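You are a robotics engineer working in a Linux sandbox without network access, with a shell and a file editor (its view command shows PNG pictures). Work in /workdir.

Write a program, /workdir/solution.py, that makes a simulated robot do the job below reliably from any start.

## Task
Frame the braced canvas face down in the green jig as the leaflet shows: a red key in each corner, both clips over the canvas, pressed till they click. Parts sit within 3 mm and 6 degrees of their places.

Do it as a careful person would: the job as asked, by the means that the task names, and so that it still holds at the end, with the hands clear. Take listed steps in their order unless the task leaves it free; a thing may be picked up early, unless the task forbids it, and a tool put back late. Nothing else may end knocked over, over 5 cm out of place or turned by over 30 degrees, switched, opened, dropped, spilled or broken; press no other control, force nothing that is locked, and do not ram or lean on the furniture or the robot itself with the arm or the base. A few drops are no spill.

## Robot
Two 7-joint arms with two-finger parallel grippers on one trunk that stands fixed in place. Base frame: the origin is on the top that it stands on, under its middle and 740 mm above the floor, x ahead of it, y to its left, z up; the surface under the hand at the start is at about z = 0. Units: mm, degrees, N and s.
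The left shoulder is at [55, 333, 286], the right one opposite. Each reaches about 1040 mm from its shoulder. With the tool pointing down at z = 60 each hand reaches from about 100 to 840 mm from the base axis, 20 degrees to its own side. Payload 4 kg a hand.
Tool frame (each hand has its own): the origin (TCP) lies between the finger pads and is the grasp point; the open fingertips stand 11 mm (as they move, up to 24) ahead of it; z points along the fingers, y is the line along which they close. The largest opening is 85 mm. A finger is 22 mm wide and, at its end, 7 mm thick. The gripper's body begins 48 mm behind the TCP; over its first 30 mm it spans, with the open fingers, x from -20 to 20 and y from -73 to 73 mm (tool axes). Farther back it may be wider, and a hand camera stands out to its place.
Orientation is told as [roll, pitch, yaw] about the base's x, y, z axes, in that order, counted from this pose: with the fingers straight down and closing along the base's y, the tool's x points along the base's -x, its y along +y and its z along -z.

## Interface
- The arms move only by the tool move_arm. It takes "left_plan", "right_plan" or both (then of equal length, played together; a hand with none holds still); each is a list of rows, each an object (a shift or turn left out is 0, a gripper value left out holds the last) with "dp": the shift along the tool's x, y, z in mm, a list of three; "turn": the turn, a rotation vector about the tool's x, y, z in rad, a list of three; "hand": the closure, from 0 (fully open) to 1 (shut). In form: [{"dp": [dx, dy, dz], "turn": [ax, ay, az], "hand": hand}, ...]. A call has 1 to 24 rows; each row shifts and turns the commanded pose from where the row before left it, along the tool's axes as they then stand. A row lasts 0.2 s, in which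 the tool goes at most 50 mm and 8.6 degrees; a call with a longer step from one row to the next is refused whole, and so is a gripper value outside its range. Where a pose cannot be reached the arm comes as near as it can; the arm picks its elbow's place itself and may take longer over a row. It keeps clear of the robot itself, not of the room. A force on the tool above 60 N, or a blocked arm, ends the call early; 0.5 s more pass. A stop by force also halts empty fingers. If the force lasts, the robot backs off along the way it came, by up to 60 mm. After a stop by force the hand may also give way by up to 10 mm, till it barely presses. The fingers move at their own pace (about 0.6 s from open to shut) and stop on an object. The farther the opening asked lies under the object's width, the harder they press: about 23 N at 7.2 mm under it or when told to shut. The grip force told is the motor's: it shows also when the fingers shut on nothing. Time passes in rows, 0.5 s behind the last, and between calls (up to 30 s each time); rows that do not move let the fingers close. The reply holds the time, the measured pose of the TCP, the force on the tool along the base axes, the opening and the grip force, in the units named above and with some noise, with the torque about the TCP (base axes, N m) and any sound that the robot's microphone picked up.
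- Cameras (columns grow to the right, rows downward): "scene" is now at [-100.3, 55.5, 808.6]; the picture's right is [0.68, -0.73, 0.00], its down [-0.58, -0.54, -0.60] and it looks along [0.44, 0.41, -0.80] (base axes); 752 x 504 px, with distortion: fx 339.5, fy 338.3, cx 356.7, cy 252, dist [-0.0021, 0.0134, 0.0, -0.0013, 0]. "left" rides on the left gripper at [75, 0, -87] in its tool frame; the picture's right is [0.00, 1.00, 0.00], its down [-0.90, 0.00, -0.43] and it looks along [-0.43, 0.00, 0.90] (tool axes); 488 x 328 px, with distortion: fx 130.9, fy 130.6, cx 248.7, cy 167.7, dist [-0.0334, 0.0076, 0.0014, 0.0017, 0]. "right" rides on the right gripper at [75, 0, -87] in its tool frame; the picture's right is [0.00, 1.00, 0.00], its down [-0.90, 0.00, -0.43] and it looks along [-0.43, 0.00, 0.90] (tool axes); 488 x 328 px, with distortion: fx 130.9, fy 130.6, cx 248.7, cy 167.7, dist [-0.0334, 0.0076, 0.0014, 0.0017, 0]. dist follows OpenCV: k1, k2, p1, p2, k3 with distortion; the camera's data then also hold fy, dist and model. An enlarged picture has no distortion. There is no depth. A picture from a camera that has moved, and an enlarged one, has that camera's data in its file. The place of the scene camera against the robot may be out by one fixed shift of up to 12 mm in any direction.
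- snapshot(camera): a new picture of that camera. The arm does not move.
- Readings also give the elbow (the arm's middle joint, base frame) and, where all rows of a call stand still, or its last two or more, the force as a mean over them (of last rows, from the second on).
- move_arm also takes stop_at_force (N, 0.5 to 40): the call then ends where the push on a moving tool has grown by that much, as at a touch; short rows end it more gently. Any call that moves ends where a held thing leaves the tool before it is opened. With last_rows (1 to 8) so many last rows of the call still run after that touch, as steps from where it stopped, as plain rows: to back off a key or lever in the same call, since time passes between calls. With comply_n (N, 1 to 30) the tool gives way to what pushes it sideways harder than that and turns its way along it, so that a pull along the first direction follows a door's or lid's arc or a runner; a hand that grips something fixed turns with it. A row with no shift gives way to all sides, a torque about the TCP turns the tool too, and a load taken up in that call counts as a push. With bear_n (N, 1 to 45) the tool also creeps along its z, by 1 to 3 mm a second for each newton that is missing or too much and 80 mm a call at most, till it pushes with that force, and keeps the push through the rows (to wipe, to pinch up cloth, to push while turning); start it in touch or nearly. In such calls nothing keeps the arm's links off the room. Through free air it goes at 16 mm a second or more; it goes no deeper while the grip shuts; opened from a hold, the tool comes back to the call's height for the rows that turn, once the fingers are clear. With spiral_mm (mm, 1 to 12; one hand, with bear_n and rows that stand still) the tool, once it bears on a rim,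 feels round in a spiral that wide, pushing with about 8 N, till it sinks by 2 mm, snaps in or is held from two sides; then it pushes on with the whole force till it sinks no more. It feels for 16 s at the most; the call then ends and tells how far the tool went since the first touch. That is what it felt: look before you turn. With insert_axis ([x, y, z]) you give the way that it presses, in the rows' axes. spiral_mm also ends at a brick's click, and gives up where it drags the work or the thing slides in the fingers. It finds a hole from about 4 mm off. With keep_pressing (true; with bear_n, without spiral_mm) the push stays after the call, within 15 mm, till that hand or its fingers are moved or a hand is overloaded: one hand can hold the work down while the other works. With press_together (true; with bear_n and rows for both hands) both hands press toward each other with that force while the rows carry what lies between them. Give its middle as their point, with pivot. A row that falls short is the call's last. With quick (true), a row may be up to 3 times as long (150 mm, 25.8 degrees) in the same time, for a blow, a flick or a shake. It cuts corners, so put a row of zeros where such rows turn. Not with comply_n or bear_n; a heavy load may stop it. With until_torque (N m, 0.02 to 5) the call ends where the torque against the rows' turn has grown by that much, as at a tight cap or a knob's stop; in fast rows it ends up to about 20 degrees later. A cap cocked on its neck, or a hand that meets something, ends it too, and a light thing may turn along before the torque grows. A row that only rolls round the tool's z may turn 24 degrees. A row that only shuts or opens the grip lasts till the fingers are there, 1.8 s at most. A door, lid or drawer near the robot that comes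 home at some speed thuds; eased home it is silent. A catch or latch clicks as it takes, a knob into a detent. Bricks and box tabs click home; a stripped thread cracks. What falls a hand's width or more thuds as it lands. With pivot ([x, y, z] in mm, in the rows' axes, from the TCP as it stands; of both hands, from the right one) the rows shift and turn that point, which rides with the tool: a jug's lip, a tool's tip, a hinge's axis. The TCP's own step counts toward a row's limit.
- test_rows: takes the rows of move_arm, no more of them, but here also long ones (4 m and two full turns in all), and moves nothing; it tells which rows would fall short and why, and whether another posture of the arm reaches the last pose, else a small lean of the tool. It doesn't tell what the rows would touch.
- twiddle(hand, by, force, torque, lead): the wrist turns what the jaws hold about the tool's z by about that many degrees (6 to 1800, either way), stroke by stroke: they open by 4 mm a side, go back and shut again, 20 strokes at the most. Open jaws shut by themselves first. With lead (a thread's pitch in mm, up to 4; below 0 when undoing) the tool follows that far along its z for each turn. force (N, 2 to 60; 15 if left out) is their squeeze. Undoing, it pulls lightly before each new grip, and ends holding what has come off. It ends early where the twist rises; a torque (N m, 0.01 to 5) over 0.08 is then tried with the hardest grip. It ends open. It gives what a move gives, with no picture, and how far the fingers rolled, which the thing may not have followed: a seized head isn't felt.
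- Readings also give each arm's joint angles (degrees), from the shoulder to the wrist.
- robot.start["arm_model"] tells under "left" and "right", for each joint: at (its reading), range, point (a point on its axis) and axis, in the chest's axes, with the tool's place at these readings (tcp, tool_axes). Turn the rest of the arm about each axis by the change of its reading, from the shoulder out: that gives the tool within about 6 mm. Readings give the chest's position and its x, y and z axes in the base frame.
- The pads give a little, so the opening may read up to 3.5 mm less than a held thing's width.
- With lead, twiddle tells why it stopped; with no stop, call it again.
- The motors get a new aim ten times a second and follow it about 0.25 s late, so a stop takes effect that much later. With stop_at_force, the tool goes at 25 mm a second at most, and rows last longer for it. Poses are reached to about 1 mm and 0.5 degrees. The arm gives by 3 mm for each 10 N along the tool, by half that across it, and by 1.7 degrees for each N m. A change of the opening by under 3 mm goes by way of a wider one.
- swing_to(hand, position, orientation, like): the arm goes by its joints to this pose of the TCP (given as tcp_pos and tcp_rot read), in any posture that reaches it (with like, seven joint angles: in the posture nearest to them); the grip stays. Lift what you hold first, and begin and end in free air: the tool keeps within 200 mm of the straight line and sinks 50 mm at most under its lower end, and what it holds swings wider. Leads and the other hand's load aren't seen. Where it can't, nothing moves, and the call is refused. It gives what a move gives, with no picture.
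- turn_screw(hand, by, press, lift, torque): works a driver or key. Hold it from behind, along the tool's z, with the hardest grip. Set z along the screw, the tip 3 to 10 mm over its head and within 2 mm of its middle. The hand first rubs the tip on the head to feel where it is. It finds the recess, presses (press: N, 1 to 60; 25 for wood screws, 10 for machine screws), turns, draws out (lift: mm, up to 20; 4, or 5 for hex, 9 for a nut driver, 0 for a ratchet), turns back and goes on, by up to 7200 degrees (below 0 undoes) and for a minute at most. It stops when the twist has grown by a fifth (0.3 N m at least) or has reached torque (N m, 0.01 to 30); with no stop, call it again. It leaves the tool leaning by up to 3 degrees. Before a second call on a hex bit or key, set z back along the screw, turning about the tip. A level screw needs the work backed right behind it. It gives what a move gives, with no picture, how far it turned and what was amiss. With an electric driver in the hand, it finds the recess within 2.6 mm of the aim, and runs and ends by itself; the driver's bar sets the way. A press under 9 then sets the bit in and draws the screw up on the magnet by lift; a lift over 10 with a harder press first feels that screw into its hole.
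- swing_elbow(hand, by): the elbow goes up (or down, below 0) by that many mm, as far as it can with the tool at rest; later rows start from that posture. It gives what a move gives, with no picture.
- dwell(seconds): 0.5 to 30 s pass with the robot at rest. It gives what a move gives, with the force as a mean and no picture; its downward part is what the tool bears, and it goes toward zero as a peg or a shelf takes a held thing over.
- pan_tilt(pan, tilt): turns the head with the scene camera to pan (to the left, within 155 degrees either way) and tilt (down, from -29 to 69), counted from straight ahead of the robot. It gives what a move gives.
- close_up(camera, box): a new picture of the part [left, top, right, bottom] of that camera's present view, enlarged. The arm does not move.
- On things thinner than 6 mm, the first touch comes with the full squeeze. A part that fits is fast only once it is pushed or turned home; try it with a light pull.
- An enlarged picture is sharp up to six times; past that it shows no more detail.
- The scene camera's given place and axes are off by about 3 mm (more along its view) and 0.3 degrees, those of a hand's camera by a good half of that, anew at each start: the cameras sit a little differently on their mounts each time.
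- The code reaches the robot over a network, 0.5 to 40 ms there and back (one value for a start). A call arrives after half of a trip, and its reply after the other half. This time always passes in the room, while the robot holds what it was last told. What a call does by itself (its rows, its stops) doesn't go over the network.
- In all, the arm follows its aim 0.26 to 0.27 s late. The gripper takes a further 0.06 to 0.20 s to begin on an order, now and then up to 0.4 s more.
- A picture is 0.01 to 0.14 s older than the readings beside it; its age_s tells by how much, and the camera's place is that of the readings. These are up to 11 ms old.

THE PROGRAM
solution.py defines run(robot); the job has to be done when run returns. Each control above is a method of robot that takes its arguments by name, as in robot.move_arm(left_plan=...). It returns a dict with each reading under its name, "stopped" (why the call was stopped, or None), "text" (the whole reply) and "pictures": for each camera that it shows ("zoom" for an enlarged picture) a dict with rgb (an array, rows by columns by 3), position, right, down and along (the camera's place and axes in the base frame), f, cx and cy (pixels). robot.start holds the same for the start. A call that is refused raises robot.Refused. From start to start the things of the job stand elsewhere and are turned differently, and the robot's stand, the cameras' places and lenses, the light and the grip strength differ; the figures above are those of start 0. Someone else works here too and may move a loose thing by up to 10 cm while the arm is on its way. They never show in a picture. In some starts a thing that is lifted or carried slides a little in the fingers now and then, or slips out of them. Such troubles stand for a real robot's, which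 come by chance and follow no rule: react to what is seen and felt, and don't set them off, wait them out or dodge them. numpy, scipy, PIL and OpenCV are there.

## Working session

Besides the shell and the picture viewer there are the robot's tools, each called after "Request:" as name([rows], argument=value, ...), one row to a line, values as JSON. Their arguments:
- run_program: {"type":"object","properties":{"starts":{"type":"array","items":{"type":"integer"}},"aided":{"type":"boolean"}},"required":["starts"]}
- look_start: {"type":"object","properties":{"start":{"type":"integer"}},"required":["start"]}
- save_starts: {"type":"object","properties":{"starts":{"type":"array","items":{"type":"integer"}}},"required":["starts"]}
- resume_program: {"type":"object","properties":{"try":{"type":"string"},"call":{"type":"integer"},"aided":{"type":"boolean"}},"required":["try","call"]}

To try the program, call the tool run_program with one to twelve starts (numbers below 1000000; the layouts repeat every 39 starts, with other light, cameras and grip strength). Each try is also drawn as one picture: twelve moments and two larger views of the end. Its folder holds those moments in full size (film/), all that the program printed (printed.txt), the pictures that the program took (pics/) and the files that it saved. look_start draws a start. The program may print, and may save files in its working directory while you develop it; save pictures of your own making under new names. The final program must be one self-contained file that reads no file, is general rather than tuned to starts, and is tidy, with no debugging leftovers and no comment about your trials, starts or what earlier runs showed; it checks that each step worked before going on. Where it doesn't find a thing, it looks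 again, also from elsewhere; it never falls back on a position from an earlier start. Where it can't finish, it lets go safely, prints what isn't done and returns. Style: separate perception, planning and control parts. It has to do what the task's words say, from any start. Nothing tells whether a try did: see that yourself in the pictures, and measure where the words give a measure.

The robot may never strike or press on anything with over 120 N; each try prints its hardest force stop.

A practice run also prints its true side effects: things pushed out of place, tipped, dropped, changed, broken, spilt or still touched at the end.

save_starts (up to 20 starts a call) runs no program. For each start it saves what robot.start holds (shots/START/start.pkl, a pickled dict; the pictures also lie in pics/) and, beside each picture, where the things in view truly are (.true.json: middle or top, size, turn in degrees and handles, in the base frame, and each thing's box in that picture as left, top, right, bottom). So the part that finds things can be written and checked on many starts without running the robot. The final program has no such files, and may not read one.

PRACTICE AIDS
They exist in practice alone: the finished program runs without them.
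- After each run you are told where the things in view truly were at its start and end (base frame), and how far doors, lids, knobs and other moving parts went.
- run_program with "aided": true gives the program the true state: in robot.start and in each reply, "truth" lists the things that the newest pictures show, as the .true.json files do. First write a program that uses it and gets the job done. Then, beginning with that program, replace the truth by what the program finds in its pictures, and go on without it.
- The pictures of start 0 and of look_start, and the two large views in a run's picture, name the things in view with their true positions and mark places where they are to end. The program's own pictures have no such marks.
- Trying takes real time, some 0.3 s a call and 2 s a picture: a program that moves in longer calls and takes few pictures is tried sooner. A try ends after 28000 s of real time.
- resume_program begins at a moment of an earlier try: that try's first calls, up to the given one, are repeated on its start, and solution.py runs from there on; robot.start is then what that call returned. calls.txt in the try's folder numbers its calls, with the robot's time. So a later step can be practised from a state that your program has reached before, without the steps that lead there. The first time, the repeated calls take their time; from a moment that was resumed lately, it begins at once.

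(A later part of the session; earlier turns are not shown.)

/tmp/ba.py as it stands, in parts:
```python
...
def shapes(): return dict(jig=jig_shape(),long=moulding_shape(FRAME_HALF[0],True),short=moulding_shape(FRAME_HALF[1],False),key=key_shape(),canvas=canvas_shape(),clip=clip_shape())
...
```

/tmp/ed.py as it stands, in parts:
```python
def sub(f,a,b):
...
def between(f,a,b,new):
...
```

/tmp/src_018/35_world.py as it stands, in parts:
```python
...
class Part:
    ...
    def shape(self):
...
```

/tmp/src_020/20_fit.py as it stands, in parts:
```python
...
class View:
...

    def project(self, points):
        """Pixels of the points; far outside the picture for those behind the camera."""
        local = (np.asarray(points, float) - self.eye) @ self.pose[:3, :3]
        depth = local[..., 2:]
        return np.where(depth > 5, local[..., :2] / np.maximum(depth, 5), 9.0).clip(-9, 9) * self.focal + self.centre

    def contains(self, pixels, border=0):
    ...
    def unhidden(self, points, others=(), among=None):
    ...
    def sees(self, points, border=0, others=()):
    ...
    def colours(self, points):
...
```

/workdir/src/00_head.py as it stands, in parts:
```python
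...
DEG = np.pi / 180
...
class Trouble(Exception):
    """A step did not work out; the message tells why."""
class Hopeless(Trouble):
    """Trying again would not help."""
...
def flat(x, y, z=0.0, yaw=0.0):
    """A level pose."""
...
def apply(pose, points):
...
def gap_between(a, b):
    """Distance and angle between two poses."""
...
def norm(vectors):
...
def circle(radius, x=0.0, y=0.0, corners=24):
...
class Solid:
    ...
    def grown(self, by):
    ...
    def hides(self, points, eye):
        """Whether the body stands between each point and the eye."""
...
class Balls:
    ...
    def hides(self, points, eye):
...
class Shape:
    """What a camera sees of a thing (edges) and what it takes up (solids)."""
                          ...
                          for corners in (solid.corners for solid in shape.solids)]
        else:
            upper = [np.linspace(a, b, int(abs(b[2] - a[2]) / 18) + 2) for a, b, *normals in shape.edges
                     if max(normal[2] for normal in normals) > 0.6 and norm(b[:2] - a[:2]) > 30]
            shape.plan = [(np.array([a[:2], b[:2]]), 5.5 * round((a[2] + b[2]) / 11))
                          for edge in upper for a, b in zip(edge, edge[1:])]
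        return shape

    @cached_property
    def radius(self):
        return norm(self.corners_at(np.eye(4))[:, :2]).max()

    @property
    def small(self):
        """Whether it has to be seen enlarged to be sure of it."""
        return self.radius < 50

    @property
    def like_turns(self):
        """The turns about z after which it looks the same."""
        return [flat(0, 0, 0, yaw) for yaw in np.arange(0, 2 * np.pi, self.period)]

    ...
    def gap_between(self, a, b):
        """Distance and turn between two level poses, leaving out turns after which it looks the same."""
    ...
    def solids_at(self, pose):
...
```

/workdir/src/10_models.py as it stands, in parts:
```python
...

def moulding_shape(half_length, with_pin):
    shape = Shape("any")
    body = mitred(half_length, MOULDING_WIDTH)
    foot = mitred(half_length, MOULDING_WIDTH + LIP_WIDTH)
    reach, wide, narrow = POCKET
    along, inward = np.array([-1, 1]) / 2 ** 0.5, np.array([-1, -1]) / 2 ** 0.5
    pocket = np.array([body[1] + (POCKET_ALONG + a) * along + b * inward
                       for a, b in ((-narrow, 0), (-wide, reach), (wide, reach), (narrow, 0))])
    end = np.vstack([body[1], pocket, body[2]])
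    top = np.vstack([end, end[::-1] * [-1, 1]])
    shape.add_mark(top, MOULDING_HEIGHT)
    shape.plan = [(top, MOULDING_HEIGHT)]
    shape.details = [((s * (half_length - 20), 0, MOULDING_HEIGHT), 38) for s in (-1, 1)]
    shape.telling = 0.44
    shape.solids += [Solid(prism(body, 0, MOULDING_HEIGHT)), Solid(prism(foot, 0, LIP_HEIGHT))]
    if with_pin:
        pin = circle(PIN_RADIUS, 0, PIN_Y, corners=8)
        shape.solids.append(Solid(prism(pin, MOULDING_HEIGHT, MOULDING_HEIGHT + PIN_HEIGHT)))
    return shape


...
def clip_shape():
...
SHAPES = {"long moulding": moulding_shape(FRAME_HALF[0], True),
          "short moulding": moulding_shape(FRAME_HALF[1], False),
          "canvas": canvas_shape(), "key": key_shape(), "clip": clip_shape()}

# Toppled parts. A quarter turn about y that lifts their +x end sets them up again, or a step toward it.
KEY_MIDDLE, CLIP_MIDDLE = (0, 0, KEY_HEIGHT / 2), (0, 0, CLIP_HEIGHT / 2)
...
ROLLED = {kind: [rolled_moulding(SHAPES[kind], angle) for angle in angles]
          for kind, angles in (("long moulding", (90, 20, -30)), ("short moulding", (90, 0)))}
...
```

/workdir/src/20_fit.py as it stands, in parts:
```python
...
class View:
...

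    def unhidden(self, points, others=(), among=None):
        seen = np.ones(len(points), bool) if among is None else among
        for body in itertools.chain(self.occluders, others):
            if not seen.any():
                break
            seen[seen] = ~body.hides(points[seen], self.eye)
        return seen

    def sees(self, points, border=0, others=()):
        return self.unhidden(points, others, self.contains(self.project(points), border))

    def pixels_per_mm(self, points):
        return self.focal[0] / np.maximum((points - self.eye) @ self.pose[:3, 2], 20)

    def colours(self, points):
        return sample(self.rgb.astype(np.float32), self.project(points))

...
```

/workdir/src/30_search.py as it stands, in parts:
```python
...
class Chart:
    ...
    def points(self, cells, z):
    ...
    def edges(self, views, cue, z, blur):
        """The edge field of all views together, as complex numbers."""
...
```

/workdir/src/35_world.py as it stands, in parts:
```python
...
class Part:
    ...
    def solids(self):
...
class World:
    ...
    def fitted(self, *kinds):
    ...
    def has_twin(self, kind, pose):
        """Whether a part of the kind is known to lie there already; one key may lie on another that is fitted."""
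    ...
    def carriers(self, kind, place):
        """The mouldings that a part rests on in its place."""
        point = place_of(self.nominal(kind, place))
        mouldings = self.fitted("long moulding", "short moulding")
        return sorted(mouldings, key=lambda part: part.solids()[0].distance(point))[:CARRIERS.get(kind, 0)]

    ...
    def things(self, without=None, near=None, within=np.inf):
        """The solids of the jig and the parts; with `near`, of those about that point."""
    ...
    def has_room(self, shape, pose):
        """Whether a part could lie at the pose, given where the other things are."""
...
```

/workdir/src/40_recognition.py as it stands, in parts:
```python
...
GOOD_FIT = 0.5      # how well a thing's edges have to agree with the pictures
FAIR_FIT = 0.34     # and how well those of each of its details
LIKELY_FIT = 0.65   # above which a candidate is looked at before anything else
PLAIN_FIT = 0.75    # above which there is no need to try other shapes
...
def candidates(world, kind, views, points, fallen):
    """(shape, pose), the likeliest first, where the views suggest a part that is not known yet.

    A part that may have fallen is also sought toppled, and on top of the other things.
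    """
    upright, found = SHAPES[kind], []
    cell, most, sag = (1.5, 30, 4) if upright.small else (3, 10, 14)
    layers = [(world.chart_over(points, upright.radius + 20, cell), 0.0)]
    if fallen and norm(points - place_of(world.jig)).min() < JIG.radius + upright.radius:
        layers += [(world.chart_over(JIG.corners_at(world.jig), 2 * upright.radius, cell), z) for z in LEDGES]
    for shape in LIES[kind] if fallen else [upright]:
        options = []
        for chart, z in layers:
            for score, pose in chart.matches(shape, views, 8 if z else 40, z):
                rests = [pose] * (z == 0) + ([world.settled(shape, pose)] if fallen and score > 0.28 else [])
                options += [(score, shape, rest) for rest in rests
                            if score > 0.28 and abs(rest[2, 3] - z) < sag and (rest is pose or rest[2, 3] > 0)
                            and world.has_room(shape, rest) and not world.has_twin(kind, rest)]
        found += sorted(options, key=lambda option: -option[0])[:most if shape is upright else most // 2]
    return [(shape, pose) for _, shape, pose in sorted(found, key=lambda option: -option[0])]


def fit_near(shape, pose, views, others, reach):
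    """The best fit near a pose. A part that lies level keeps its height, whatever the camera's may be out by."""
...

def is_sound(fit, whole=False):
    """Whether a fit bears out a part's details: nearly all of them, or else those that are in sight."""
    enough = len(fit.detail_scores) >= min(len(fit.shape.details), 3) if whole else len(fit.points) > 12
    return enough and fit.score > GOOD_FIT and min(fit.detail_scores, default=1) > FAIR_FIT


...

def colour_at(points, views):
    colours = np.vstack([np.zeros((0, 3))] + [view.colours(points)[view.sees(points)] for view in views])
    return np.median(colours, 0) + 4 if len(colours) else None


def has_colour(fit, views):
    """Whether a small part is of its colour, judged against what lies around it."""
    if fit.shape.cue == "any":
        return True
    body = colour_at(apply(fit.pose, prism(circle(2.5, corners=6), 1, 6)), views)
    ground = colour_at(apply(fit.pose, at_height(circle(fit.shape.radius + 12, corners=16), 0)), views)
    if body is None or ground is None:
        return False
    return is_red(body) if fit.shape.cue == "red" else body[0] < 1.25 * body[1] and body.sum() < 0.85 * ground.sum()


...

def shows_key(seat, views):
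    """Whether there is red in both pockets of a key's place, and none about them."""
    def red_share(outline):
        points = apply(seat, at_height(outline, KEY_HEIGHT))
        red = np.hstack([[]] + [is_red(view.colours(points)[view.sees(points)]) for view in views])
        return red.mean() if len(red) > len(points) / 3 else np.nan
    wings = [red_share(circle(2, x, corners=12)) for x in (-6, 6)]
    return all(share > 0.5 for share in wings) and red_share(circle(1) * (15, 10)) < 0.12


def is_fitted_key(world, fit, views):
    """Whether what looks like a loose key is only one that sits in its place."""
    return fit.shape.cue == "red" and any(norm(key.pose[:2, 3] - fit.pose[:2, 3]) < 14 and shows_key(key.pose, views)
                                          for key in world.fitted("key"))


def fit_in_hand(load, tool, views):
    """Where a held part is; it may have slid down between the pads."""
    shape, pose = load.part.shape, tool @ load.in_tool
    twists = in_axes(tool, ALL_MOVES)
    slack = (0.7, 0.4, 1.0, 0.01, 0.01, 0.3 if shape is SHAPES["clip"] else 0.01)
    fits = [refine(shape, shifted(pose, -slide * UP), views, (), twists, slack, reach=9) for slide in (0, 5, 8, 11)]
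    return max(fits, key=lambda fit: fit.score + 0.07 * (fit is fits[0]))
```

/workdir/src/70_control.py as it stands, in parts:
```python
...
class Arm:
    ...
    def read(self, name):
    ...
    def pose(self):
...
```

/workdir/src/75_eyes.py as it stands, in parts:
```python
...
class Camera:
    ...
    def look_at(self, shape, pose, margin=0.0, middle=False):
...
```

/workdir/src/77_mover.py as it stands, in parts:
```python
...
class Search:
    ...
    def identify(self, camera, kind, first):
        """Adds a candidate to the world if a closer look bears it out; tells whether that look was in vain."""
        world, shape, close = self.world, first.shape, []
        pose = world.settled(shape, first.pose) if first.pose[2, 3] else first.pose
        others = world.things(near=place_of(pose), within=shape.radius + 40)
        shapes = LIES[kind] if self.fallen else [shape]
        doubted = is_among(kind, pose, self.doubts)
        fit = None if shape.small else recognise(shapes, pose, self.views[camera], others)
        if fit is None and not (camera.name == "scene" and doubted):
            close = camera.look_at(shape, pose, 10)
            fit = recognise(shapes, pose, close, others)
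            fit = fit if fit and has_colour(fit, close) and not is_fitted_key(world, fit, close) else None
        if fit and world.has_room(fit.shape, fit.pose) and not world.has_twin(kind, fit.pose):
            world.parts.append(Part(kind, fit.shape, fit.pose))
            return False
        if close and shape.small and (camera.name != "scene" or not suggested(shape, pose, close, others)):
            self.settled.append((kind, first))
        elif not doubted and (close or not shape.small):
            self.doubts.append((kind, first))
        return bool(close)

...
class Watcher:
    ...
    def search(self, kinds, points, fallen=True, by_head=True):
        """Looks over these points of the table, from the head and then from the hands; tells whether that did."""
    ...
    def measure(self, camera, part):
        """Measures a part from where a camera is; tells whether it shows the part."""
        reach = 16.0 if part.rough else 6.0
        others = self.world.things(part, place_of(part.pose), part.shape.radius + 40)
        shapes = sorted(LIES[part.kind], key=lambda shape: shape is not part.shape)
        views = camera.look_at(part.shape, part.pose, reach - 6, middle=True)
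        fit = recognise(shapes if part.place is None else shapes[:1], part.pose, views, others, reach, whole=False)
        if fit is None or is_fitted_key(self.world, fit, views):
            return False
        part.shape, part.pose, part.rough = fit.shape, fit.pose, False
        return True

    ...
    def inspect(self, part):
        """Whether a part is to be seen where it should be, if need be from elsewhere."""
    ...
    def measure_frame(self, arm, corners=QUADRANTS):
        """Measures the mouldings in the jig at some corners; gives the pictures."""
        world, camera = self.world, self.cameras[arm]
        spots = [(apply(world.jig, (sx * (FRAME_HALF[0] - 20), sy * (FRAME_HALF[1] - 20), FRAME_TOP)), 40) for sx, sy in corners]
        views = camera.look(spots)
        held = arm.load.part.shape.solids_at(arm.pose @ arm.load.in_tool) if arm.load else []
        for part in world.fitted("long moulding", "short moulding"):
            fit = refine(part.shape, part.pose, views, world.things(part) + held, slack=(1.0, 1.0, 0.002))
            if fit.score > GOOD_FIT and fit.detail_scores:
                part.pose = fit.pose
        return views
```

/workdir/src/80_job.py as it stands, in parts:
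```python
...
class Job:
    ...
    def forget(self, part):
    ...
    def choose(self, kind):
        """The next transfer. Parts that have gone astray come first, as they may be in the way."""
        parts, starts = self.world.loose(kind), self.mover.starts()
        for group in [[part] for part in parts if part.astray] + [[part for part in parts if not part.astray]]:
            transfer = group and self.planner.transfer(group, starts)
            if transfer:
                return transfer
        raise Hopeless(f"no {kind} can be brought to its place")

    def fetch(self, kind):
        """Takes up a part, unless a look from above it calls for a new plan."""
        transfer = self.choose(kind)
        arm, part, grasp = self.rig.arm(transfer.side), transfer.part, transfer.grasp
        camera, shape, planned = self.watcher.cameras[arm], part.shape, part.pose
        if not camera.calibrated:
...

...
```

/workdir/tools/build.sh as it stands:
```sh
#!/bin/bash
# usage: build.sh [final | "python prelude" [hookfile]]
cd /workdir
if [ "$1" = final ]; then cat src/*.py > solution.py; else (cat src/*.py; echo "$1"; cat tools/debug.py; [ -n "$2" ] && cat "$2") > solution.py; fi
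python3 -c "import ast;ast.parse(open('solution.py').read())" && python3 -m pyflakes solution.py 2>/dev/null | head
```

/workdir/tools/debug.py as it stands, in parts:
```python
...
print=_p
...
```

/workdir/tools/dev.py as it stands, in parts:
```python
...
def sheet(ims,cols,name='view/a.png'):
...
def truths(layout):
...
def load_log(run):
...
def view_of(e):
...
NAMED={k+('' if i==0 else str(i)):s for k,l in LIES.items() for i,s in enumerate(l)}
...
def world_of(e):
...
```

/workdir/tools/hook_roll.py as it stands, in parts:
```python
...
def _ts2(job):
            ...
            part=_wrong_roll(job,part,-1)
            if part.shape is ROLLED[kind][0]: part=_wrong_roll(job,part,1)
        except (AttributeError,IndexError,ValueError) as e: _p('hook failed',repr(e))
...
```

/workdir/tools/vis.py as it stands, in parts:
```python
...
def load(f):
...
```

```bash
cd /workdir; for s in 41 84 88 93 95 97; do echo == $s; grep -v "rec key\|rec clip\|rec canvas\| NO \|inhand\|route\|mount\|room\|frame\|FITTED" runs/023_start$s/trace.txt | sed 's/moulding/m/g; s/ d ([^)]*)//; s/ alt .*//; s/part-seat.*//; s/ F .*//; s/ open .*//' | cut -c1-120 | awk '/FOUND/{f=1} f' | grep -v "rec long m OK\|rec short m OK\|grip\|lower left -0"| head -44; done
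```

```text
== 41
[  73| 50] FOUND True 11 cpu 38
[ 133| 76]   lower left -14.9 
[ 137| 84] FOUND True 11 cpu 11
[ 137| 84] NOW short m (448.1 -10.7 0.0|44.9)
[ 137| 84] PLAN long m left (106.6 613.9 0.0|166.3) -> 1 (376.3 299.3 12.0|90.1) lean 0 gc 0.0
[ 185|101]   lower left -1.0 
[ 193|107] see [376.3 299.3  34. ] 2 left 67
[ 193|110] PLAN long m left (310.2 494.9 0.0|2.7) -> 0 (213.3 299.1 12.0|-89.9) lean 36 gc 3.7
[ 222|128] PLAN short m left (448.1 -10.7 0.0|44.9) -> 1 (295.0 192.3 12.0|0.1) lean 0 gc 0.0
[ 248|145]   lower left 0.3 
[ 253|148]   lower left -1.2 
[ 256|153] PLAN short m left (274.5 18.0 0.0|-179.9) -> 0 (294.7 406.1 12.0|-179.9) lean -12 gc 0.7
[ 282|168]   lower left 0.2 
[ 289|175] END real 485 cpu 88 pics 92 fitted 4
== 84
[  68| 46] FOUND True 11 cpu 33
[ 112| 60]   lower left -14.6 
[ 116| 66] FOUND True 11 cpu 3
[ 116| 66] NOW short m (470.2 835.7 0.0|-3.0)
[ 116| 66] PLAN long m left (197.6 561.6 0.0|175.8) -> 1 (326.7 349.9 12.0|89.9) lean 0 gc 0.0
[ 150| 88] PLAN long m left (274.8 673.3 0.0|-16.0) -> 0 (163.7 350.2 12.0|-90.1) lean 36 gc 4.5
[ 170| 96] STOPPED move_arm stopped in row 7 (left hand): the held thing left the tool; the commanded pose is now the me
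[ 170| 96] Setback: stopped in row 7 (left hand): the held thing left the tool; the commanded pose is now the measured o
[ 246|109] see [274.5 671.7  22. ] 2 left 64
[ 246|112] FOUND True 11 cpu 84
[ 246|112] PLAN long m left (274.4 672.1 0.0|-15.0) -> 0 (163.7 350.2 12.0|-90.1) lean 36 gc 4.5
[ 296|131] PLAN short m left (470.2 835.7 0.0|-3.0) -> 0 (245.4 457.0 12.0|179.9) lean 12 gc 0.7
[ 331|156] PLAN short m right (177.4 164.8 0.0|179.8) -> 1 (245.0 243.2 12.0|-0.1) lean 0 gc 0.0
[ 358|169] PLAN short m right (177.4 164.8 0.0|179.8) -> 1 (245.0 243.2 12.0|-0.1) lean 0 gc 0.0
[ 400|193] END real 678 cpu 161 pics 98 fitted 4
== 88
[  63| 46] FOUND True 11 cpu 24
[  63| 46] hook failed AttributeError("'NoneType' object has no attribute 'side'")
[  63| 46] PLAN long m left (301.9 271.3 0.0|1.1) -> 0 (213.2 0.1 12.0|-90.1) lean -12 gc 0.7
[ 101| 65] PLAN long m left (338.7 531.1 0.0|-166.9) -> None (338.7 501.1 0.0|-166.9) lean -12 gc 1.0
[ 137| 75]   dragged to (339.0 501.6 0.0|-167.0)
[ 137| 75] PLAN long m left (339.0 501.6 0.0|-167.0) -> 1 (376.2 -0.1 12.0|89.9) lean 0 gc 0.0
[ 160| 90]   lower left -1.1 
[ 169| 96] see [376.2  -0.1  34. ] 2 left 55
[ 169| 99] PLAN short m left (177.9 -213.7 0.0|177.2) -> 0 (294.9 106.9 12.0|179.9) lean 0 gc 0.0
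[ 197|116]   lower left -1.1 
[ 200|121] PLAN short m left (245.0 -288.8 0.0|-176.2) -> 1 (294.6 -106.9 12.0|-0.1) lean 0 gc 0.0
[ 232|142]   lower left 0.2 
[ 238|145]   lower left -1.3 
[ 241|150] END real 406 cpu 74 pics 79 fitted 4
== 93
[  82| 56] FOUND True 11 cpu 41
[ 123| 69]   lower left -14.7 
[ 164| 89] see [495.1 447.1   0. ] 1 left 64
[ 164| 92] FOUND True 11 cpu 37
[ 164| 92] NOW short m (599.3 479.9 0.0|179.6)
[ 164| 92] PLAN long m left (300.2 579.4 0.0|0.0) -> 1 (376.7 299.0 12.0|90.0) lean 0 gc 0.0
[ 205|114] PLAN long m left (194.4 514.2 0.0|-4.1) -> 0 (213.7 298.9 12.0|-90.0) lean 36 gc 3.7
[ 232|132] PLAN short m left (178.6 14.0 0.0|3.2) -> 1 (295.2 192.1 12.0|0.0) lean 0 gc 0.0
[ 250|146] Setback: the fingers closed to 0 mm at a short m
[ 251|147] PLAN short m left (177.6 16.3 0.0|3.3) -> 1 (295.2 192.1 12.0|0.0) lean 0 gc 0.0
[ 254|151] Setback: a short m is not where it was seen
[ 279|164]   rec short m2 OK (182.0 278.3 19.9|-91.7 t6) 0.60:0.47 0.58
[ 279|164] FOUND True 11 cpu 26
[ 279|164] PLAN short m2 right (182.0 278.3 19.9|-91.7 t6) -> None (143.1 239.4 19.9|-91.7 t6) lean -24 gc 2.0
[ 326|177] PLAN short m2 right (182.0 278.3 19.9|-91.7 t6) -> None (143.1 239.4 19.9|-91.7 t6) lean -24 gc 2.0
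[ 350|183] Setback: a short m is not where it was seen
[ 378|194]   rec short m2 OK (183.1 273.1 19.8|-91.1 t4) 0.59:0.40 0.54
[ 378|194] FOUND True 11 cpu 31
[ 378|194] PLAN short m2 right (183.1 273.1 19.8|-91.1 t4) -> None (144.2 234.2 19.8|-91.1 t4) lean -24 gc 2.0
[ 409|198] Setback: a short m is not where it was seen
[ 441|210]   rec short m2 OK (184.9 290.5 19.0|-91.7 t5) 0.60:0.47 0.43
[ 441|212] FOUND True 11 cpu 37
[ 441|212] PLAN short m right (293.6 31.0 0.0|-2.5) -> 1 (295.2 192.1 12.0|0.0) lean 0 gc 0.0
[ 473|227]   lower left 0.2 
[ 481|234] PLAN short m left (599.3 479.9 0.0|179.6) -> None (599.3 509.9 0.0|179.6) lean -12 gc 1.0
[ 513|245]   dragged to (599.5 509.7 0.0|179.5)
[ 513|245] PLAN short m left (599.5 509.7 0.0|179.5) -> 0 (295.1 405.9 12.0|-180.0) lean 0 gc 0.0
[ 533|255] STOPPED swing_to stopped (left hand): the held thing left the tool; the commanded pose is now the measured on
[ 533|255]     heard: thud
[ 533|255] Setback: stopped (left hand): the held thing left the tool; the commanded pose is now the measured one
[ 533|259] FOUND True 11 cpu 9
[ 533|259] PLAN short m left (461.1 526.0 0.0|-172.5) -> 0 (295.1 405.9 12.0|-180.0) lean -12 gc 0.7
[ 569|276]   lower left 3.1 
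[ 570|277] Setback: a short m did not go into its place
[ 577|283]   lower left 0.0 
[ 582|286]   lower left 0.2 
[ 585|291] END real 1068 cpu 317 pics 170 fitted 4
== 95
[  61| 40] FOUND True 11 cpu 20
[  89| 50] Setback: the fingers closed to 0 mm at a short m
[  90| 55] FOUND True 11 cpu 0
[  90| 55] PLAN long m left (261.0 150.4 0.0|-8.4) -> 0 (213.2 -50.2 12.0|-90.0) lean 0 gc 0.0
[ 116| 74] PLAN long m left (273.2 225.5 0.0|-0.2) -> 1 (376.2 -50.1 12.0|90.0) lean -12 gc 0.7
[ 150| 94] see [376.2 -50.1  34. ] 2 left 54
[ 150| 97] PLAN short m left (112.3 -184.8 0.0|-42.4) -> 1 (294.8 -157.0 12.0|0.0) lean 0 gc 0.0
[ 155|102] Setback: a short m is not where it was seen
[ 155|105]   rec short m1 OK (183.7 -82.1 20.6|89.7 t7) 0.65:0.67 0.54
[ 155|105] FOUND True 11 cpu 13
[ 155|105] PLAN short m1 left (183.7 -82.1 20.6|89.7 t7) -> None (322.5 249.9 22.4|90.0 t50) lean 0 gc 0.0
[ 193|110]   rec short m2 OK (175.5 -80.4 20.4|89.2 t8) 0.57:0.68 0.39
[ 193|110] PLAN short m2 left (175.5 -80.4 20.4|89.2 t8) -> None (322.5 249.9 31.9|90.0 t61) lean 0 gc 0.0
[ 221|115] Setback: a short m is not where it was seen
[ 273|139]   rec short m1 OK (185.8 -26.1 30.1|89.7 t31) 0.61:0.48 0.41
[ 273|139] FOUND True 11 cpu 48
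[ 273|139] PLAN short m1 left (185.8 -26.1 30.1|89.7 t31) -> None (322.5 209.9 22.4|135.0 t50) lean -12 gc 1.5
[ 293|145]   rec short m2 OK (175.1 -31.8 29.9|89.7 t27) 0.68:0.81 0.39
[ 293|145] PLAN short m2 left (175.1 -31.8 29.9|89.7 t27) -> None (362.5 209.9 31.9|135.0 t61) lean -12 gc 1.5
[ 305|150] Setback: a short m is not where it was seen
[ 305|153]   rec short m1 OK (177.8 -47.3 27.7|-89.9 t23) 0.54:0.47 0.65
[ 305|153] FOUND True 11 cpu 8
[ 305|153] PLAN short m1 left (177.8 -47.3 27.7|-89.9 t23) -> None (322.5 249.9 22.4|90.0 t50) lean -12 gc 0.7
[ 334|158]   rec short m1 OK (185.6 -39.3 30.1|90.1 t24) 0.62:0.36 0.47
[ 334|158] PLAN short m1 left (185.6 -39.3 30.1|90.1 t24) -> None (322.5 209.9 22.4|135.0 t50) lean -12 gc 0.7
[ 364|163] Setback: a short m is not where it was seen
[ 364|164]   rec short m1 OK (183.8 -72.6 16.9|-89.9 t22) 0.62:0.54 0.39
[ 364|164]   rec short m1 OK (183.7 -70.5 17.0|-90.0 t22) 0.62:0.53 0.34
[ 364|166]   rec short m1 OK (175.9 -67.3 17.2|89.6 t2) 0.65:0.47 0.37
[ 364|166] FOUND True 11 cpu 13
[ 364|166] PLAN short m1 left (175.9 -67.3 17.2|89.6 t2) -> None (322.5 249.9 22.4|90.0 t50) lean 0 gc 0.0
[ 398|170]   rec short m2 OK (193.9 -62.0 17.3|-89.9 t2) 0.58:0.44 0.57
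[ 398|170] PLAN short m2 left (193.9 -62.0 17.3|-89.9 t2) -> None (143.1 -41.0 17.3|-89.9 t2) lean 0 gc 0.0
[ 430|175] Setback: a short m is not where it was seen
[ 430|179]   rec short m1 OK (185.5 -74.4 20.3|-89.6 t7) 0.66:0.55 0.57
[ 430|179] FOUND True 11 cpu 10
[ 430|179] PLAN short m1 left (185.5 -74.4 20.3|-89.6 t7) -> None (322.5 249.9 22.4|90.0 t50) lean 0 gc 0.0
[ 458|184]   rec short m2 OK (176.4 -73.6 20.4|89.4 t7) 0.61:0.75 0.43
[ 458|184] PLAN short m2 left (176.4 -73.6 20.4|89.4 t7) -> None (322.5 249.9 31.9|90.0 t61) lean 0 gc 0.0
[ 479|189]   rec short m1 OK (179.5 -74.1 19.5|89.2 t7) 0.51:0.36 0.37
[ 479|189] PLAN short m1 left (179.5 -74.1 19.5|89.2 t7) -> None (322.5 249.9 22.4|90.0 t50) lean 0 gc 0.0
[ 496|194] Setback: a short m is not where it was seen
[ 496|202] FOUND True 11 cpu 17
[ 496|202] PLAN short m left (22.2 -155.2 0.0|-44.3) -> 1 (294.8 -157.0 12.0|0.0) lean 0 gc 0.0
== 97
[   3| 20] FOUND True 11 cpu 10
[  74| 48]   lower left -14.7 
[ 130| 72] see [235.7 176.7  44. ] 2 right 51
[ 170| 83] see [239.9 188.4  44. ] 2 right 61
[ 170| 86]   rec long m1 OK (288.6 43.6 21.0|-179.6 t27) 0.57:0.45 0.67
[ 170| 86] FOUND True 11 cpu 112
[ 170| 86] NOW long m1 (288.6 43.6 21.0|-179.6 t27)
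[ 248|107] Setback: the fingers closed to 0 mm at a long m
[ 249|110] FOUND True 11 cpu 0
[ 249|110] PLAN long m1 right (288.6 43.6 21.0|-179.6 t27) -> None (602.9 332.2 22.4|-89.9 t50) lean 12 gc 0.7
[ 259|113] Setback: a long m is not where it was seen
[ 287|130]   rec long m3 OK (193.2 -100.1 22.8|-89.7 t37) 0.50:0.50 0.42
[ 287|135] FOUND True 11 cpu 43
[ 287|135] PLAN long m right (244.0 182.7 0.0|-2.6) -> 0 (213.9 -100.2 12.0|-89.9) lean 0 gc 0.0
[ 333|156] PLAN long m left (332.0 399.6 0.0|45.3) -> 1 (376.9 -100.0 12.0|90.1) lean 0 gc 0.0
[ 354|166] STOPPED move_arm stopped in row 7 (left hand): the held thing left the tool; the commanded pose is now the me
[ 354|166] Setback: stopped in row 7 (left hand): the held thing left the tool; the commanded pose is now the measured o
[ 427|180] see [335.9 398.8  22. ] 2 left 123
[ 427|183] FOUND True 11 cpu 67
[ 427|183] PLAN long m left (335.8 399.3 0.0|46.5) -> 1 (376.9 -100.0 12.0|90.1) lean 0 gc 0.0
[ 458|198]   lower left -1.2 
[ 466|204] see [ 376.9 -100.    34. ] 2 left 134
[ 466|207] PLAN short m left (385.3 -308.2 0.0|179.5) -> 0 (295.3 6.8 12.0|-179.9) lean 12 gc 0.7
[ 497|230] PLAN short m right (325.6 -377.9 0.0|179.8) -> 1 (295.6 -207.0 12.0|0.1) lean 0 gc 0.0
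[ 535|256] END real 1003 cpu 299 pics 154 fitted 4
```

```bash
cd /workdir; cat > /tmp/t44.py <<'E'
exec(open('/workdir/tools/dev.py').read())
import os
G=[];B=[]; rng=np.random.default_rng(0)
for run in sorted(os.listdir('runs')):
    if run<'018' or not os.path.exists('runs/%s/log.pkl'%run): continue
    L=load_log(run)['log']; k=int(run.split('start')[1])%39; T=truths(k)
    for i,e in enumerate(L):
        if e['jig'] is None or e['leaflet'] is None or rng.random()>0.35: continue
        try: w=world_of(e)
        except Exception: continue
        v=view_of(e)
        for p in w.parts:
            if 'moulding' in p.kind and not p.toppled and (p.place is not None or (i<45 and any(norm(P[:2,3]-p.pose[:2,3])<12 for kk,P in T))):
                h=p.shape.solids[0].corners[:,0].max()-45
                pts=apply(p.pose,np.array([(x,y,14) for x in np.linspace(-h,h,9) for y in (-6,6)]))
                oth=w.things(p)+(NAMED[e['load'][0]].solids_at(e['tool']@e['load'][1]) if e['load'] else [])
                oth=[s for s in oth if s.corners[:,2].max()>36]
                s=v.sees(pts,3,oth)
                if s.sum()>5: G.append((run,i,v.colours(pts)[s]))
        if i<45:
            pts=apply(w.jig,np.c_[rng.uniform(-600,600,300),rng.uniform(-370,500,300),np.zeros(300)])
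            s=v.sees(pts,3,[b.grown(12) for kk,P in T for b in SHAPES[kk].solids_at(P)]+w.things())
            if s.sum()>5: B.append((run,i,v.colours(pts)[s]))
pickle.dump((G,B),open('/tmp/gold.pkl','wb'))
import matplotlib; matplotlib.use('Agg')
E
timeout 550 python3 /tmp/t44.py 2>&1 | tail -1; cat > /tmp/t45.py <<'E'
import pickle,numpy as np,cv2
G,B=pickle.load(open('/tmp/gold.pkl','rb')); print(len(G),len(B))
ims=[]
for D in (G,B):
    c=np.vstack([x[2] for x in D])+4; im=np.full((540,640,3),128,np.uint8)
    for r,g,b in c[::max(1,len(c)//20000)]:
        cv2.circle(im,(int(120+500*(r-b)/(r+b)),int(530-2*r)),1,(int(b),int(g),int(r)),-1)
    for t in np.arange(0,1.01,0.1): cv2.putText(im,'%.1f'%t,(int(110+500*t),535),0,0.4,(0,0,0))
    ims.append(im)
cv2.imwrite('/workdir/view/a.png',np.hstack(ims))
E
python3 /tmp/t45.py
```

```text
ModuleNotFoundError: No module named 'matplotlib'
822 309
```

View /workdir/view/a.png

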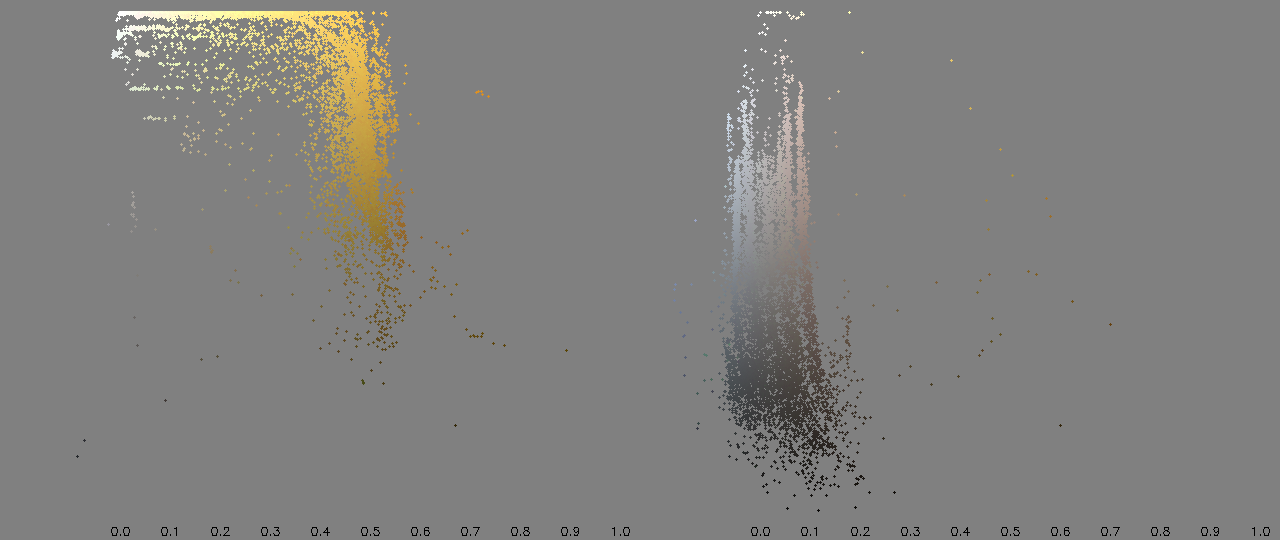

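```bash
cd /workdir; cat > /tmp/e4.py <<'E'
exec(open('/tmp/ed.py').read())
f='src/40_recognition.py'
between(f,'def is_sound','def colour_at','''def is_sound(fit):
    """Whether the pictures bear out a fit, and each of its details that is in sight."""
    return len(fit.points) > 12 and fit.score > GOOD_FIT and min(fit.detail_scores, default=1) > FAIR_FIT


def is_telling(world, fit):
    """Whether enough of a part is in sight to tell its kind. One end of a moulding does if the others are known."""
    if len(fit.detail_scores) >= min(len(fit.shape.details), 3):
        return True
    return (fit.shape.cue == "gold" and not all(map(world.missing, MOULDINGS))
            and fit.score > PLAIN_FIT and min(fit.detail_scores, default=0) > LIKELY_FIT)


def recognise(shapes, pose, views, others=(), reach=8.0):
    """The fit of a part near the pose, if the views show one. The first of the shapes is the likeliest."""
    fits = []
    for shape in shapes if views else ():
        for yaw in (0,) if shape.small or shape in SHAPES.values() else (0, np.pi):
            fits.append(fit_near(shape, pose @ flat(0, 0, 0, yaw), views, others, reach))
        if shape is shapes[0] and min([fits[0].score] + fits[0].detail_scores) > PLAIN_FIT:
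            break
    fit = max(fits, key=lambda fit: fit.score + 0.03 * (fit.shape is shapes[0]), default=None)
    return fit if fit and is_sound(fit) else None


''')
sub(f,'''    if fit.shape.cue == "any":
        return True
    body''','''    body''')
sub(f,'''def shows_key(''','''def is_gold(colours):
    """Gold, or white with glare."""
    r, g, b = np.moveaxis(colours, -1, 0)
    return (g - b > 0.25 * (g + b + 8)) & (r > g) | (np.minimum(r, g) > 205)


def gold_share(world, shape, pose, views, itself=None):
    """How much of a moulding's core looks gold, leaving out where known parts lie before or behind it."""
    line = [(x * shape.radius, y, 0) for x in np.linspace(-0.65, 0.65, 13) for y in (-5, 5)]
    core = apply(pose, shape.solids[0].corners.mean(0) + line)
    known = [solid for part in world.parts if part is not itself and gap_between(part.pose, pose)[0] < 2.5 * shape.radius
             for solid in part.solids()]
    gold = np.hstack([[]] + [is_gold(view.colours(core))[view.sees(core) & view.unhidden(core, known, beyond=100)]
                             for view in views])
    return gold.sum() / (len(gold) + 2)


def shows_key(''')
between(f,'def is_fitted_key','def fit_in_hand','''def is_mirage(world, fit, views, itself=None):
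    """Whether a fit only borrows its looks: a key from one that sits in its place, a moulding from any long edges."""
    if fit.shape.cue == "gold":
        return gold_share(world, fit.shape, fit.pose, views, itself) < 0.6
    return fit.shape.cue == "red" and any(norm(key.pose[:2, 3] - fit.pose[:2, 3]) < 14 and shows_key(key.pose, views)
                                          for key in world.fitted("key"))


''')
sub(f,'''                            and world.has_room(shape, rest) and not world.has_twin(kind, rest)]''','''                            and world.has_room(shape, rest) and not world.has_twin(kind, rest)
                            and (shape.cue != "gold" or gold_share(world, shape, rest, views) > 0.3)]''')
f='src/20_fit.py'
sub(f,'''    def unhidden(self, points, others=(), among=None):
        seen = np.ones(len(points), bool) if among is None else among
        for body in itertools.chain(self.occluders, others):
            if not seen.any():
                break
            seen[seen] = ~body.hides(points[seen], self.eye)
        return seen

    def sees(self, points, border=0, others=()):
        return self.unhidden(points, others, self.contains(self.project(points), border))
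''','''    def sees(self, points, border=0, others=()):
        seen = self.contains(self.project(points), border)
        for body in itertools.chain(self.occluders, others):
            if not seen.any():
                break
            seen[seen] = ~body.hides(points[seen], self.eye)
        return seen
''')
sub('src/40_recognition.py','''    gold = np.hstack([[]] + [is_gold(view.colours(core))[view.sees(core) & view.unhidden(core, known, beyond=100)]
                             for view in views])
''','''    gold = []
    for view in views:
        seen = core[view.sees(core)]
        clear = ~np.any([solid.hides(2 * seen - view.eye, view.eye) for solid in known + [NOTHING]], 0)
        gold += list(is_gold(view.colours(seen[clear]))) if clear.any() else []
''')
sub('src/40_recognition.py','''        seen = core[view.sees(core)]
        clear = ~np.any([solid.hides(2 * seen - view.eye, view.eye) for solid in known + [NOTHING]], 0)
        gold += list(is_gold(view.colours(seen[clear]))) if clear.any() else []
    return gold.sum()''','''        seen = core[view.sees(core)]
        for solid in known if len(seen) else ():
            seen = seen[~solid.hides(2 * seen - view.eye, view.eye)]
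        gold += list(is_gold(view.colours(seen))) if len(seen) else []
    return sum(gold)''')
sub('src/10_models.py','''def moulding_shape(half_length, with_pin):
    shape = Shape("any")''','''def moulding_shape(half_length, with_pin):
    shape = Shape("gold")''')
sub('src/10_models.py','''# Toppled parts. A quarter''','''MOULDINGS = ("long moulding", "short moulding")

# Toppled parts. A quarter''')
sub('src/10_models.py','''"clip": clip_shape()}

MOULDINGS''','''"clip": clip_shape()}
MOULDINGS''')
sub('src/35_world.py','self.fitted("long moulding", "short moulding")','self.fitted(*MOULDINGS)')
f='src/77_mover.py'
sub(f,'world.fitted("long moulding", "short moulding")','world.fitted(*MOULDINGS)')
between(f,'        fit = None if shape.small else recognise','        if close and shape.small','''
        def new_part(views):
            fit = recognise(shapes, pose, views, others)
            real = (fit and is_telling(world, fit) and not is_mirage(world, fit, views)
                    and (not shape.small or has_colour(fit, views))
                    and world.has_room(fit.shape, fit.pose) and not world.has_twin(kind, fit.pose))
            return Part(kind, fit.shape, fit.pose) if real else None

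        part = None if shape.small else new_part(self.views[camera])
        if part is None and not (camera.name == "scene" and doubted):
            close = camera.look_at(shape, pose, 10)
            part = new_part(close)
        if part:
            world.parts.append(part)
            return False
''')
sub(f,'''reach, whole=False)
        if fit is None or is_fitted_key(self.world, fit, views):''','''reach)
        if fit is None or part.place is None and is_mirage(self.world, fit, views, part):''')
f='src/80_job.py'
sub(f,'''        raise Hopeless(f"no {kind} can be brought to its place")
''','''        for part in [part for part in parts if part.rough]:
            if not self.watcher.inspect(part):
                self.forget(part)
            raise Trouble(f"a {kind} cannot be taken where it seemed to lie")
        raise Hopeless(f"no {kind} can be brought to its place")
''')
E
python3 /tmp/e4.py; grep -n "unhidden\|is_fitted_key\|whole" src/*.py tools/debug.py
```

```text
src/75_eyes.py:91:        """Turns the head, and gives its whole view from there."""
src/77_mover.py:262:        """Searches about the spot where a part was lost, then the whole table, its places, and all from near by."""
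```

```bash
cd /workdir; cat > /tmp/e5.py <<'E'
exec(open('/tmp/ed.py').read())
f='src/80_job.py'
between(f,'        for part in [part for part in parts if part.rough]:','    def fetch','''        unsure = next((part for part in parts if part.rough), None)
        if unsure is None:
            raise Hopeless(f"no {kind} can be brought to its place")
        if not self.watcher.inspect(unsure):
            self.forget(unsure)
        raise Trouble(f"a {kind} cannot be taken where it seemed to lie")

''')
f='src/40_recognition.py'
sub(f,'''    return (fit.shape.cue == "gold" and not all(map(world.missing, MOULDINGS))
            and fit.score > PLAIN_FIT and min(fit.detail_scores, default=0) > LIKELY_FIT)
''','''    return fit.shape.cue == "gold" and is_plain(fit) and not all(map(world.missing, MOULDINGS))
''')
sub(f,'''def is_telling(''','''def is_plain(fit):
    return fit.score > PLAIN_FIT and min(fit.detail_scores, default=0) > LIKELY_FIT


def is_telling(''')
sub(f,'''and min([fits[0].score] + fits[0].detail_scores) > PLAIN_FIT:''','''and is_plain(fits[0]) and (not shape.small or fits[0].score > 0.75):''')
sub(f,''' and (not shape.small or fits[0].score > 0.75):''',''':''')
sub(f,'''        return gold_share(world, fit.shape, fit.pose, views, itself) < 0.6
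''','''        as_known = itself and itself.shape is fit.shape and is_plain(fit)
        return not as_known and gold_share(world, fit.shape, fit.pose, views, itself) < 0.6
''')
sub(f,'np.linspace(-0.65, 0.65, 13)','np.linspace(-0.7, 0.7, 15)')
s=open('/workdir/tools/hook_roll.py').read()
s=s.replace("50*DEG","64*DEG").replace("if part.shape is ROLLED[kind][0]: part","if part.shape is ROLLED[kind][0] and int(job.rig.reading['time']*10)%4: part")
open('/workdir/tools/hook_roll.py','w').write(s)
E
python3 /tmp/e5.py; cat > /tmp/t46.py <<'E'
exec(open('/workdir/tools/dev.py').read())
import re as R
for run in ('023_start85','023_start89','023_start93','023_start95','023_start97','022_start45','023_start41'):
    L=load_log(run)['log']; seen=0
    for line in open('runs/%s/trace.txt'%run):
        m=R.search(r'rec (\w+ moulding\d?) OK \((\S+) (\S+) (\S+)\|(\S+?)( t\d+)?\) d \(.*?\) (\S+ ?[\d. ]*).*?\[([\d, ]+)\]$',line.strip())
        if not m: continue
        ix=[int(i) for i in m[8].split(',')]; sh=NAMED[m[1]]; xy=np.array([float(m[2]),float(m[3])])
        w=world_of(L[ix[-1]]); P=flat(*xy,float(m[4]),float(m[5])*DEG)
        if m[6]:
            c=[Q for e in L[ix[-1]+1:ix[-1]+4] for k,Q,pl in e['parts'] if norm(Q[:2,3]-xy)<0.3]
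            if not c: continue
            P=c[0]
        me=[p for p in w.parts if p.kind==m[1].rstrip('123') and norm(p.pose[:2,3]-xy)<25]
        if me and me[0].place is not None: continue
        t=time.time(); g=gold_share(w,sh,P,[view_of(L[i]) for i in ix],me[0] if me else None)
        print('%s:%.2f'%(m[1][0]+m[1][-1].replace('g','')+('^' if P[2,3]>5 else ''),g),end=' ')
    print('<',run)
E
timeout 500 python3 /tmp/t46.py
```

```text
l:0.97 l:0.97 s:0.96 s:0.96 s:0.95 s1:0.94 s1:0.91 s2:0.94 l:0.94 l:0.94 l1^:0.00 l1^:0.00 l1^:0.00 l1^:0.00 l1^:0.00 l1^:0.03 l1^:0.03 l1^:0.00 l1^:0.00 l1^:0.00 l1^:0.12 l1^:0.03 l1^:0.03 l1^:0.03 l1^:0.03 < 023_start85
l:0.94 l:0.94 s:0.02 s:0.02 l:0.94 l3:0.00 l:0.94 < 023_start89
l:0.89 s:0.95 s:0.91 l:0.75 l:0.94 l:0.86 s:0.96 s2^:0.00 s2^:0.00 s:0.97 s:0.95 s:0.96 s:0.96 s:0.97 s:0.96 < 023_start93
s:0.97 s:0.96 s:0.95 l:0.94 l:0.96 s1^:0.00 s2^:0.00 s1^:0.00 s2^:0.00 s1^:0.00 s1^:0.08 s1^:0.03 s2^:0.00 s1^:0.00 s2^:0.00 s1^:0.00 s:0.94 s:0.95 s:0.93 < 023_start95
l:0.97 l:0.93 s:0.95 s:0.95 l:0.94 l1^:0.00 l:0.95 l:0.94 l:0.94 l:0.94 l:0.94 s:0.80 s:0.95 s:0.92 < 023_start97
l:0.90 s:0.96 s1:0.95 s1:0.96 s2:0.93 l:0.94 l:0.88 s2:0.95 s2:0.94 s2:0.95 s2:0.94 s2:0.95 s2:0.94 s2:0.96 s1:0.89 s1:0.93 s:0.96 < 022_start45
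l:0.94 s:0.95 s:0.89 l:0.94 l:0.88 s:0.95 s:0.96 < 023_start41
```

```bash
cd /workdir; cat > /tmp/t47.py <<'E'
exec(open('/workdir/tools/dev.py').read())
L=load_log('023_start89')['log']; ims=[]
for i,P in ((11,(271.7,-343.4)),(12,(271.7,-343.4)),(13,(273.5,-275)),(14,(273.5,-275)),(4,(273.5,-275)),(5,(273.5,-275))):
    v=view_of(L[i]); pts=np.array([(P[0]+x,P[1],11) for x in (-60,-30,0,30,60)]); print(v.colours(pts)[v.sees(pts)].astype(int).tolist(), v.rgb.reshape(-1,3).max(0)); ims.append(cv2.resize(v.rgb[:,:,::-1],(500,335)))
sheet(ims,3)
G,B=pickle.load(open('/tmp/gold.pkl','rb'))
print([(r[:3]+r[9:],i,np.median(c,0).astype(int).tolist()) for r,i,c in G if is_gold(c).mean()<0.6])
print([(r[:3]+r[9:],i,round(float(is_gold(c).mean()),2)) for r,i,c in B if is_gold(c).mean()>0.1])
E
timeout 500 python3 /tmp/t47.py
```

```text
[[201, 201, 169], [201, 201, 177], [201, 201, 180], [201, 202, 182]] [210 205 205]
[[201, 201, 157], [201, 201, 169], [201, 201, 176], [202, 202, 181]] [210 205 205]
[[201, 201, 142], [202, 201, 142], [201, 201, 137], [202, 202, 140]] [211 206 205]
[[201, 199, 133], [200, 200, 142], [202, 201, 142], [202, 200, 137]] [211 206 204]
[] [207 205 205]
[] [203 205 205]
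[('02043', 170, [215, 187, 142]), ('02043', 171, [202, 186, 153]), ('02043', 172, [218, 187, 140]), ('02058', 134, [199, 183, 130]), ('02245', 106, [215, 199, 138]), ('02389', 14, [201, 202, 175]), ('02395', 42, [153, 149, 145])]
[('0183', 34, 0.19), ('01850', 21, 0.5), ('0190', 35, 0.5), ('01942', 8, 0.36), ('01942', 16, 0.21), ('02054', 5, 0.2), ('02054', 11, 0.4), ('02054', 19, 0.13), ('02054', 20, 0.12), ('02145', 16, 0.2), ('02156', 32, 0.2), ('02156', 40, 0.25), ('02241', 19, 0.11), ('02245', 42, 0.29), ('02384', 42, 0.22), ('02388', 30, 0.29)]
```

```bash
cd /workdir; cat > /tmp/e6.py <<'E'
exec(open('/tmp/ed.py').read())
f='src/40_recognition.py'
between(f,'def is_gold','def gold_share','''def is_gold(colours, white):
    """Gold, or as bright with glare as the picture gets."""
    r, g, b = colours.T
    return (g - b > 0.25 * (g + b + 8)) & (r > g) | (r > 0.93 * white[0]) & (g > 0.93 * white[1])


''')
sub(f,'is_gold(view.colours(seen))','is_gold(view.colours(seen), view.white)')
sub('src/20_fit.py','''    def project(self, points):''','''    @cached_property
    def white(self):
        """The brightest colour in the picture."""
        return np.percentile(self.rgb[::2, ::2], 99.7, axis=(0, 1))

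    def project(self, points):''')
E
python3 /tmp/e6.py; timeout 500 python3 /tmp/t46.py; tools/build.sh "LIMIT=1100; STOP_AFTER='key'; KINDS=['long moulding','short moulding']" tools/hook_roll.py
```

```text
l:0.97 l:0.97 s:0.96 s:0.96 s:0.95 s1:0.94 s1:0.91 s2:0.94 l:0.94 l:0.94 l1^:0.00 l1^:0.00 l1^:0.00 l1^:0.00 l1^:0.00 l1^:0.03 l1^:0.03 l1^:0.00 l1^:0.00 l1^:0.00 l1^:0.12 l1^:0.03 l1^:0.03 l1^:0.03 l1^:0.03 < 023_start85
l:0.94 l:0.94 s:0.96 s:0.96 l:0.94 l3:0.00 l:0.94 < 023_start89
l:0.89 s:0.95 s:0.91 l:0.75 l:0.94 l:0.86 s:0.96 s2^:0.00 s2^:0.00 s:0.97 s:0.95 s:0.96 s:0.96 s:0.97 s:0.96 < 023_start93
s:0.97 s:0.96 s:0.95 l:0.94 l:0.96 s1^:0.00 s2^:0.00 s1^:0.00 s2^:0.00 s1^:0.00 s1^:0.08 s1^:0.03 s2^:0.00 s1^:0.00 s2^:0.00 s1^:0.00 s:0.94 s:0.95 s:0.93 < 023_start95
l:0.97 l:0.93 s:0.95 s:0.95 l:0.94 l1^:0.04 l:0.95 l:0.94 l:0.94 l:0.94 l:0.94 s:0.80 s:0.95 s:0.92 < 023_start97
l:0.90 s:0.96 s1:0.95 s1:0.96 s2:0.93 l:0.91 l:0.88 s2:0.95 s2:0.94 s2:0.95 s2:0.94 s2:0.95 s2:0.94 s2:0.96 s1:0.89 s1:0.93 s:0.83 < 022_start45
l:0.94 s:0.95 s:0.89 l:0.91 l:0.88 s:0.95 s:0.96 < 023_start41
```

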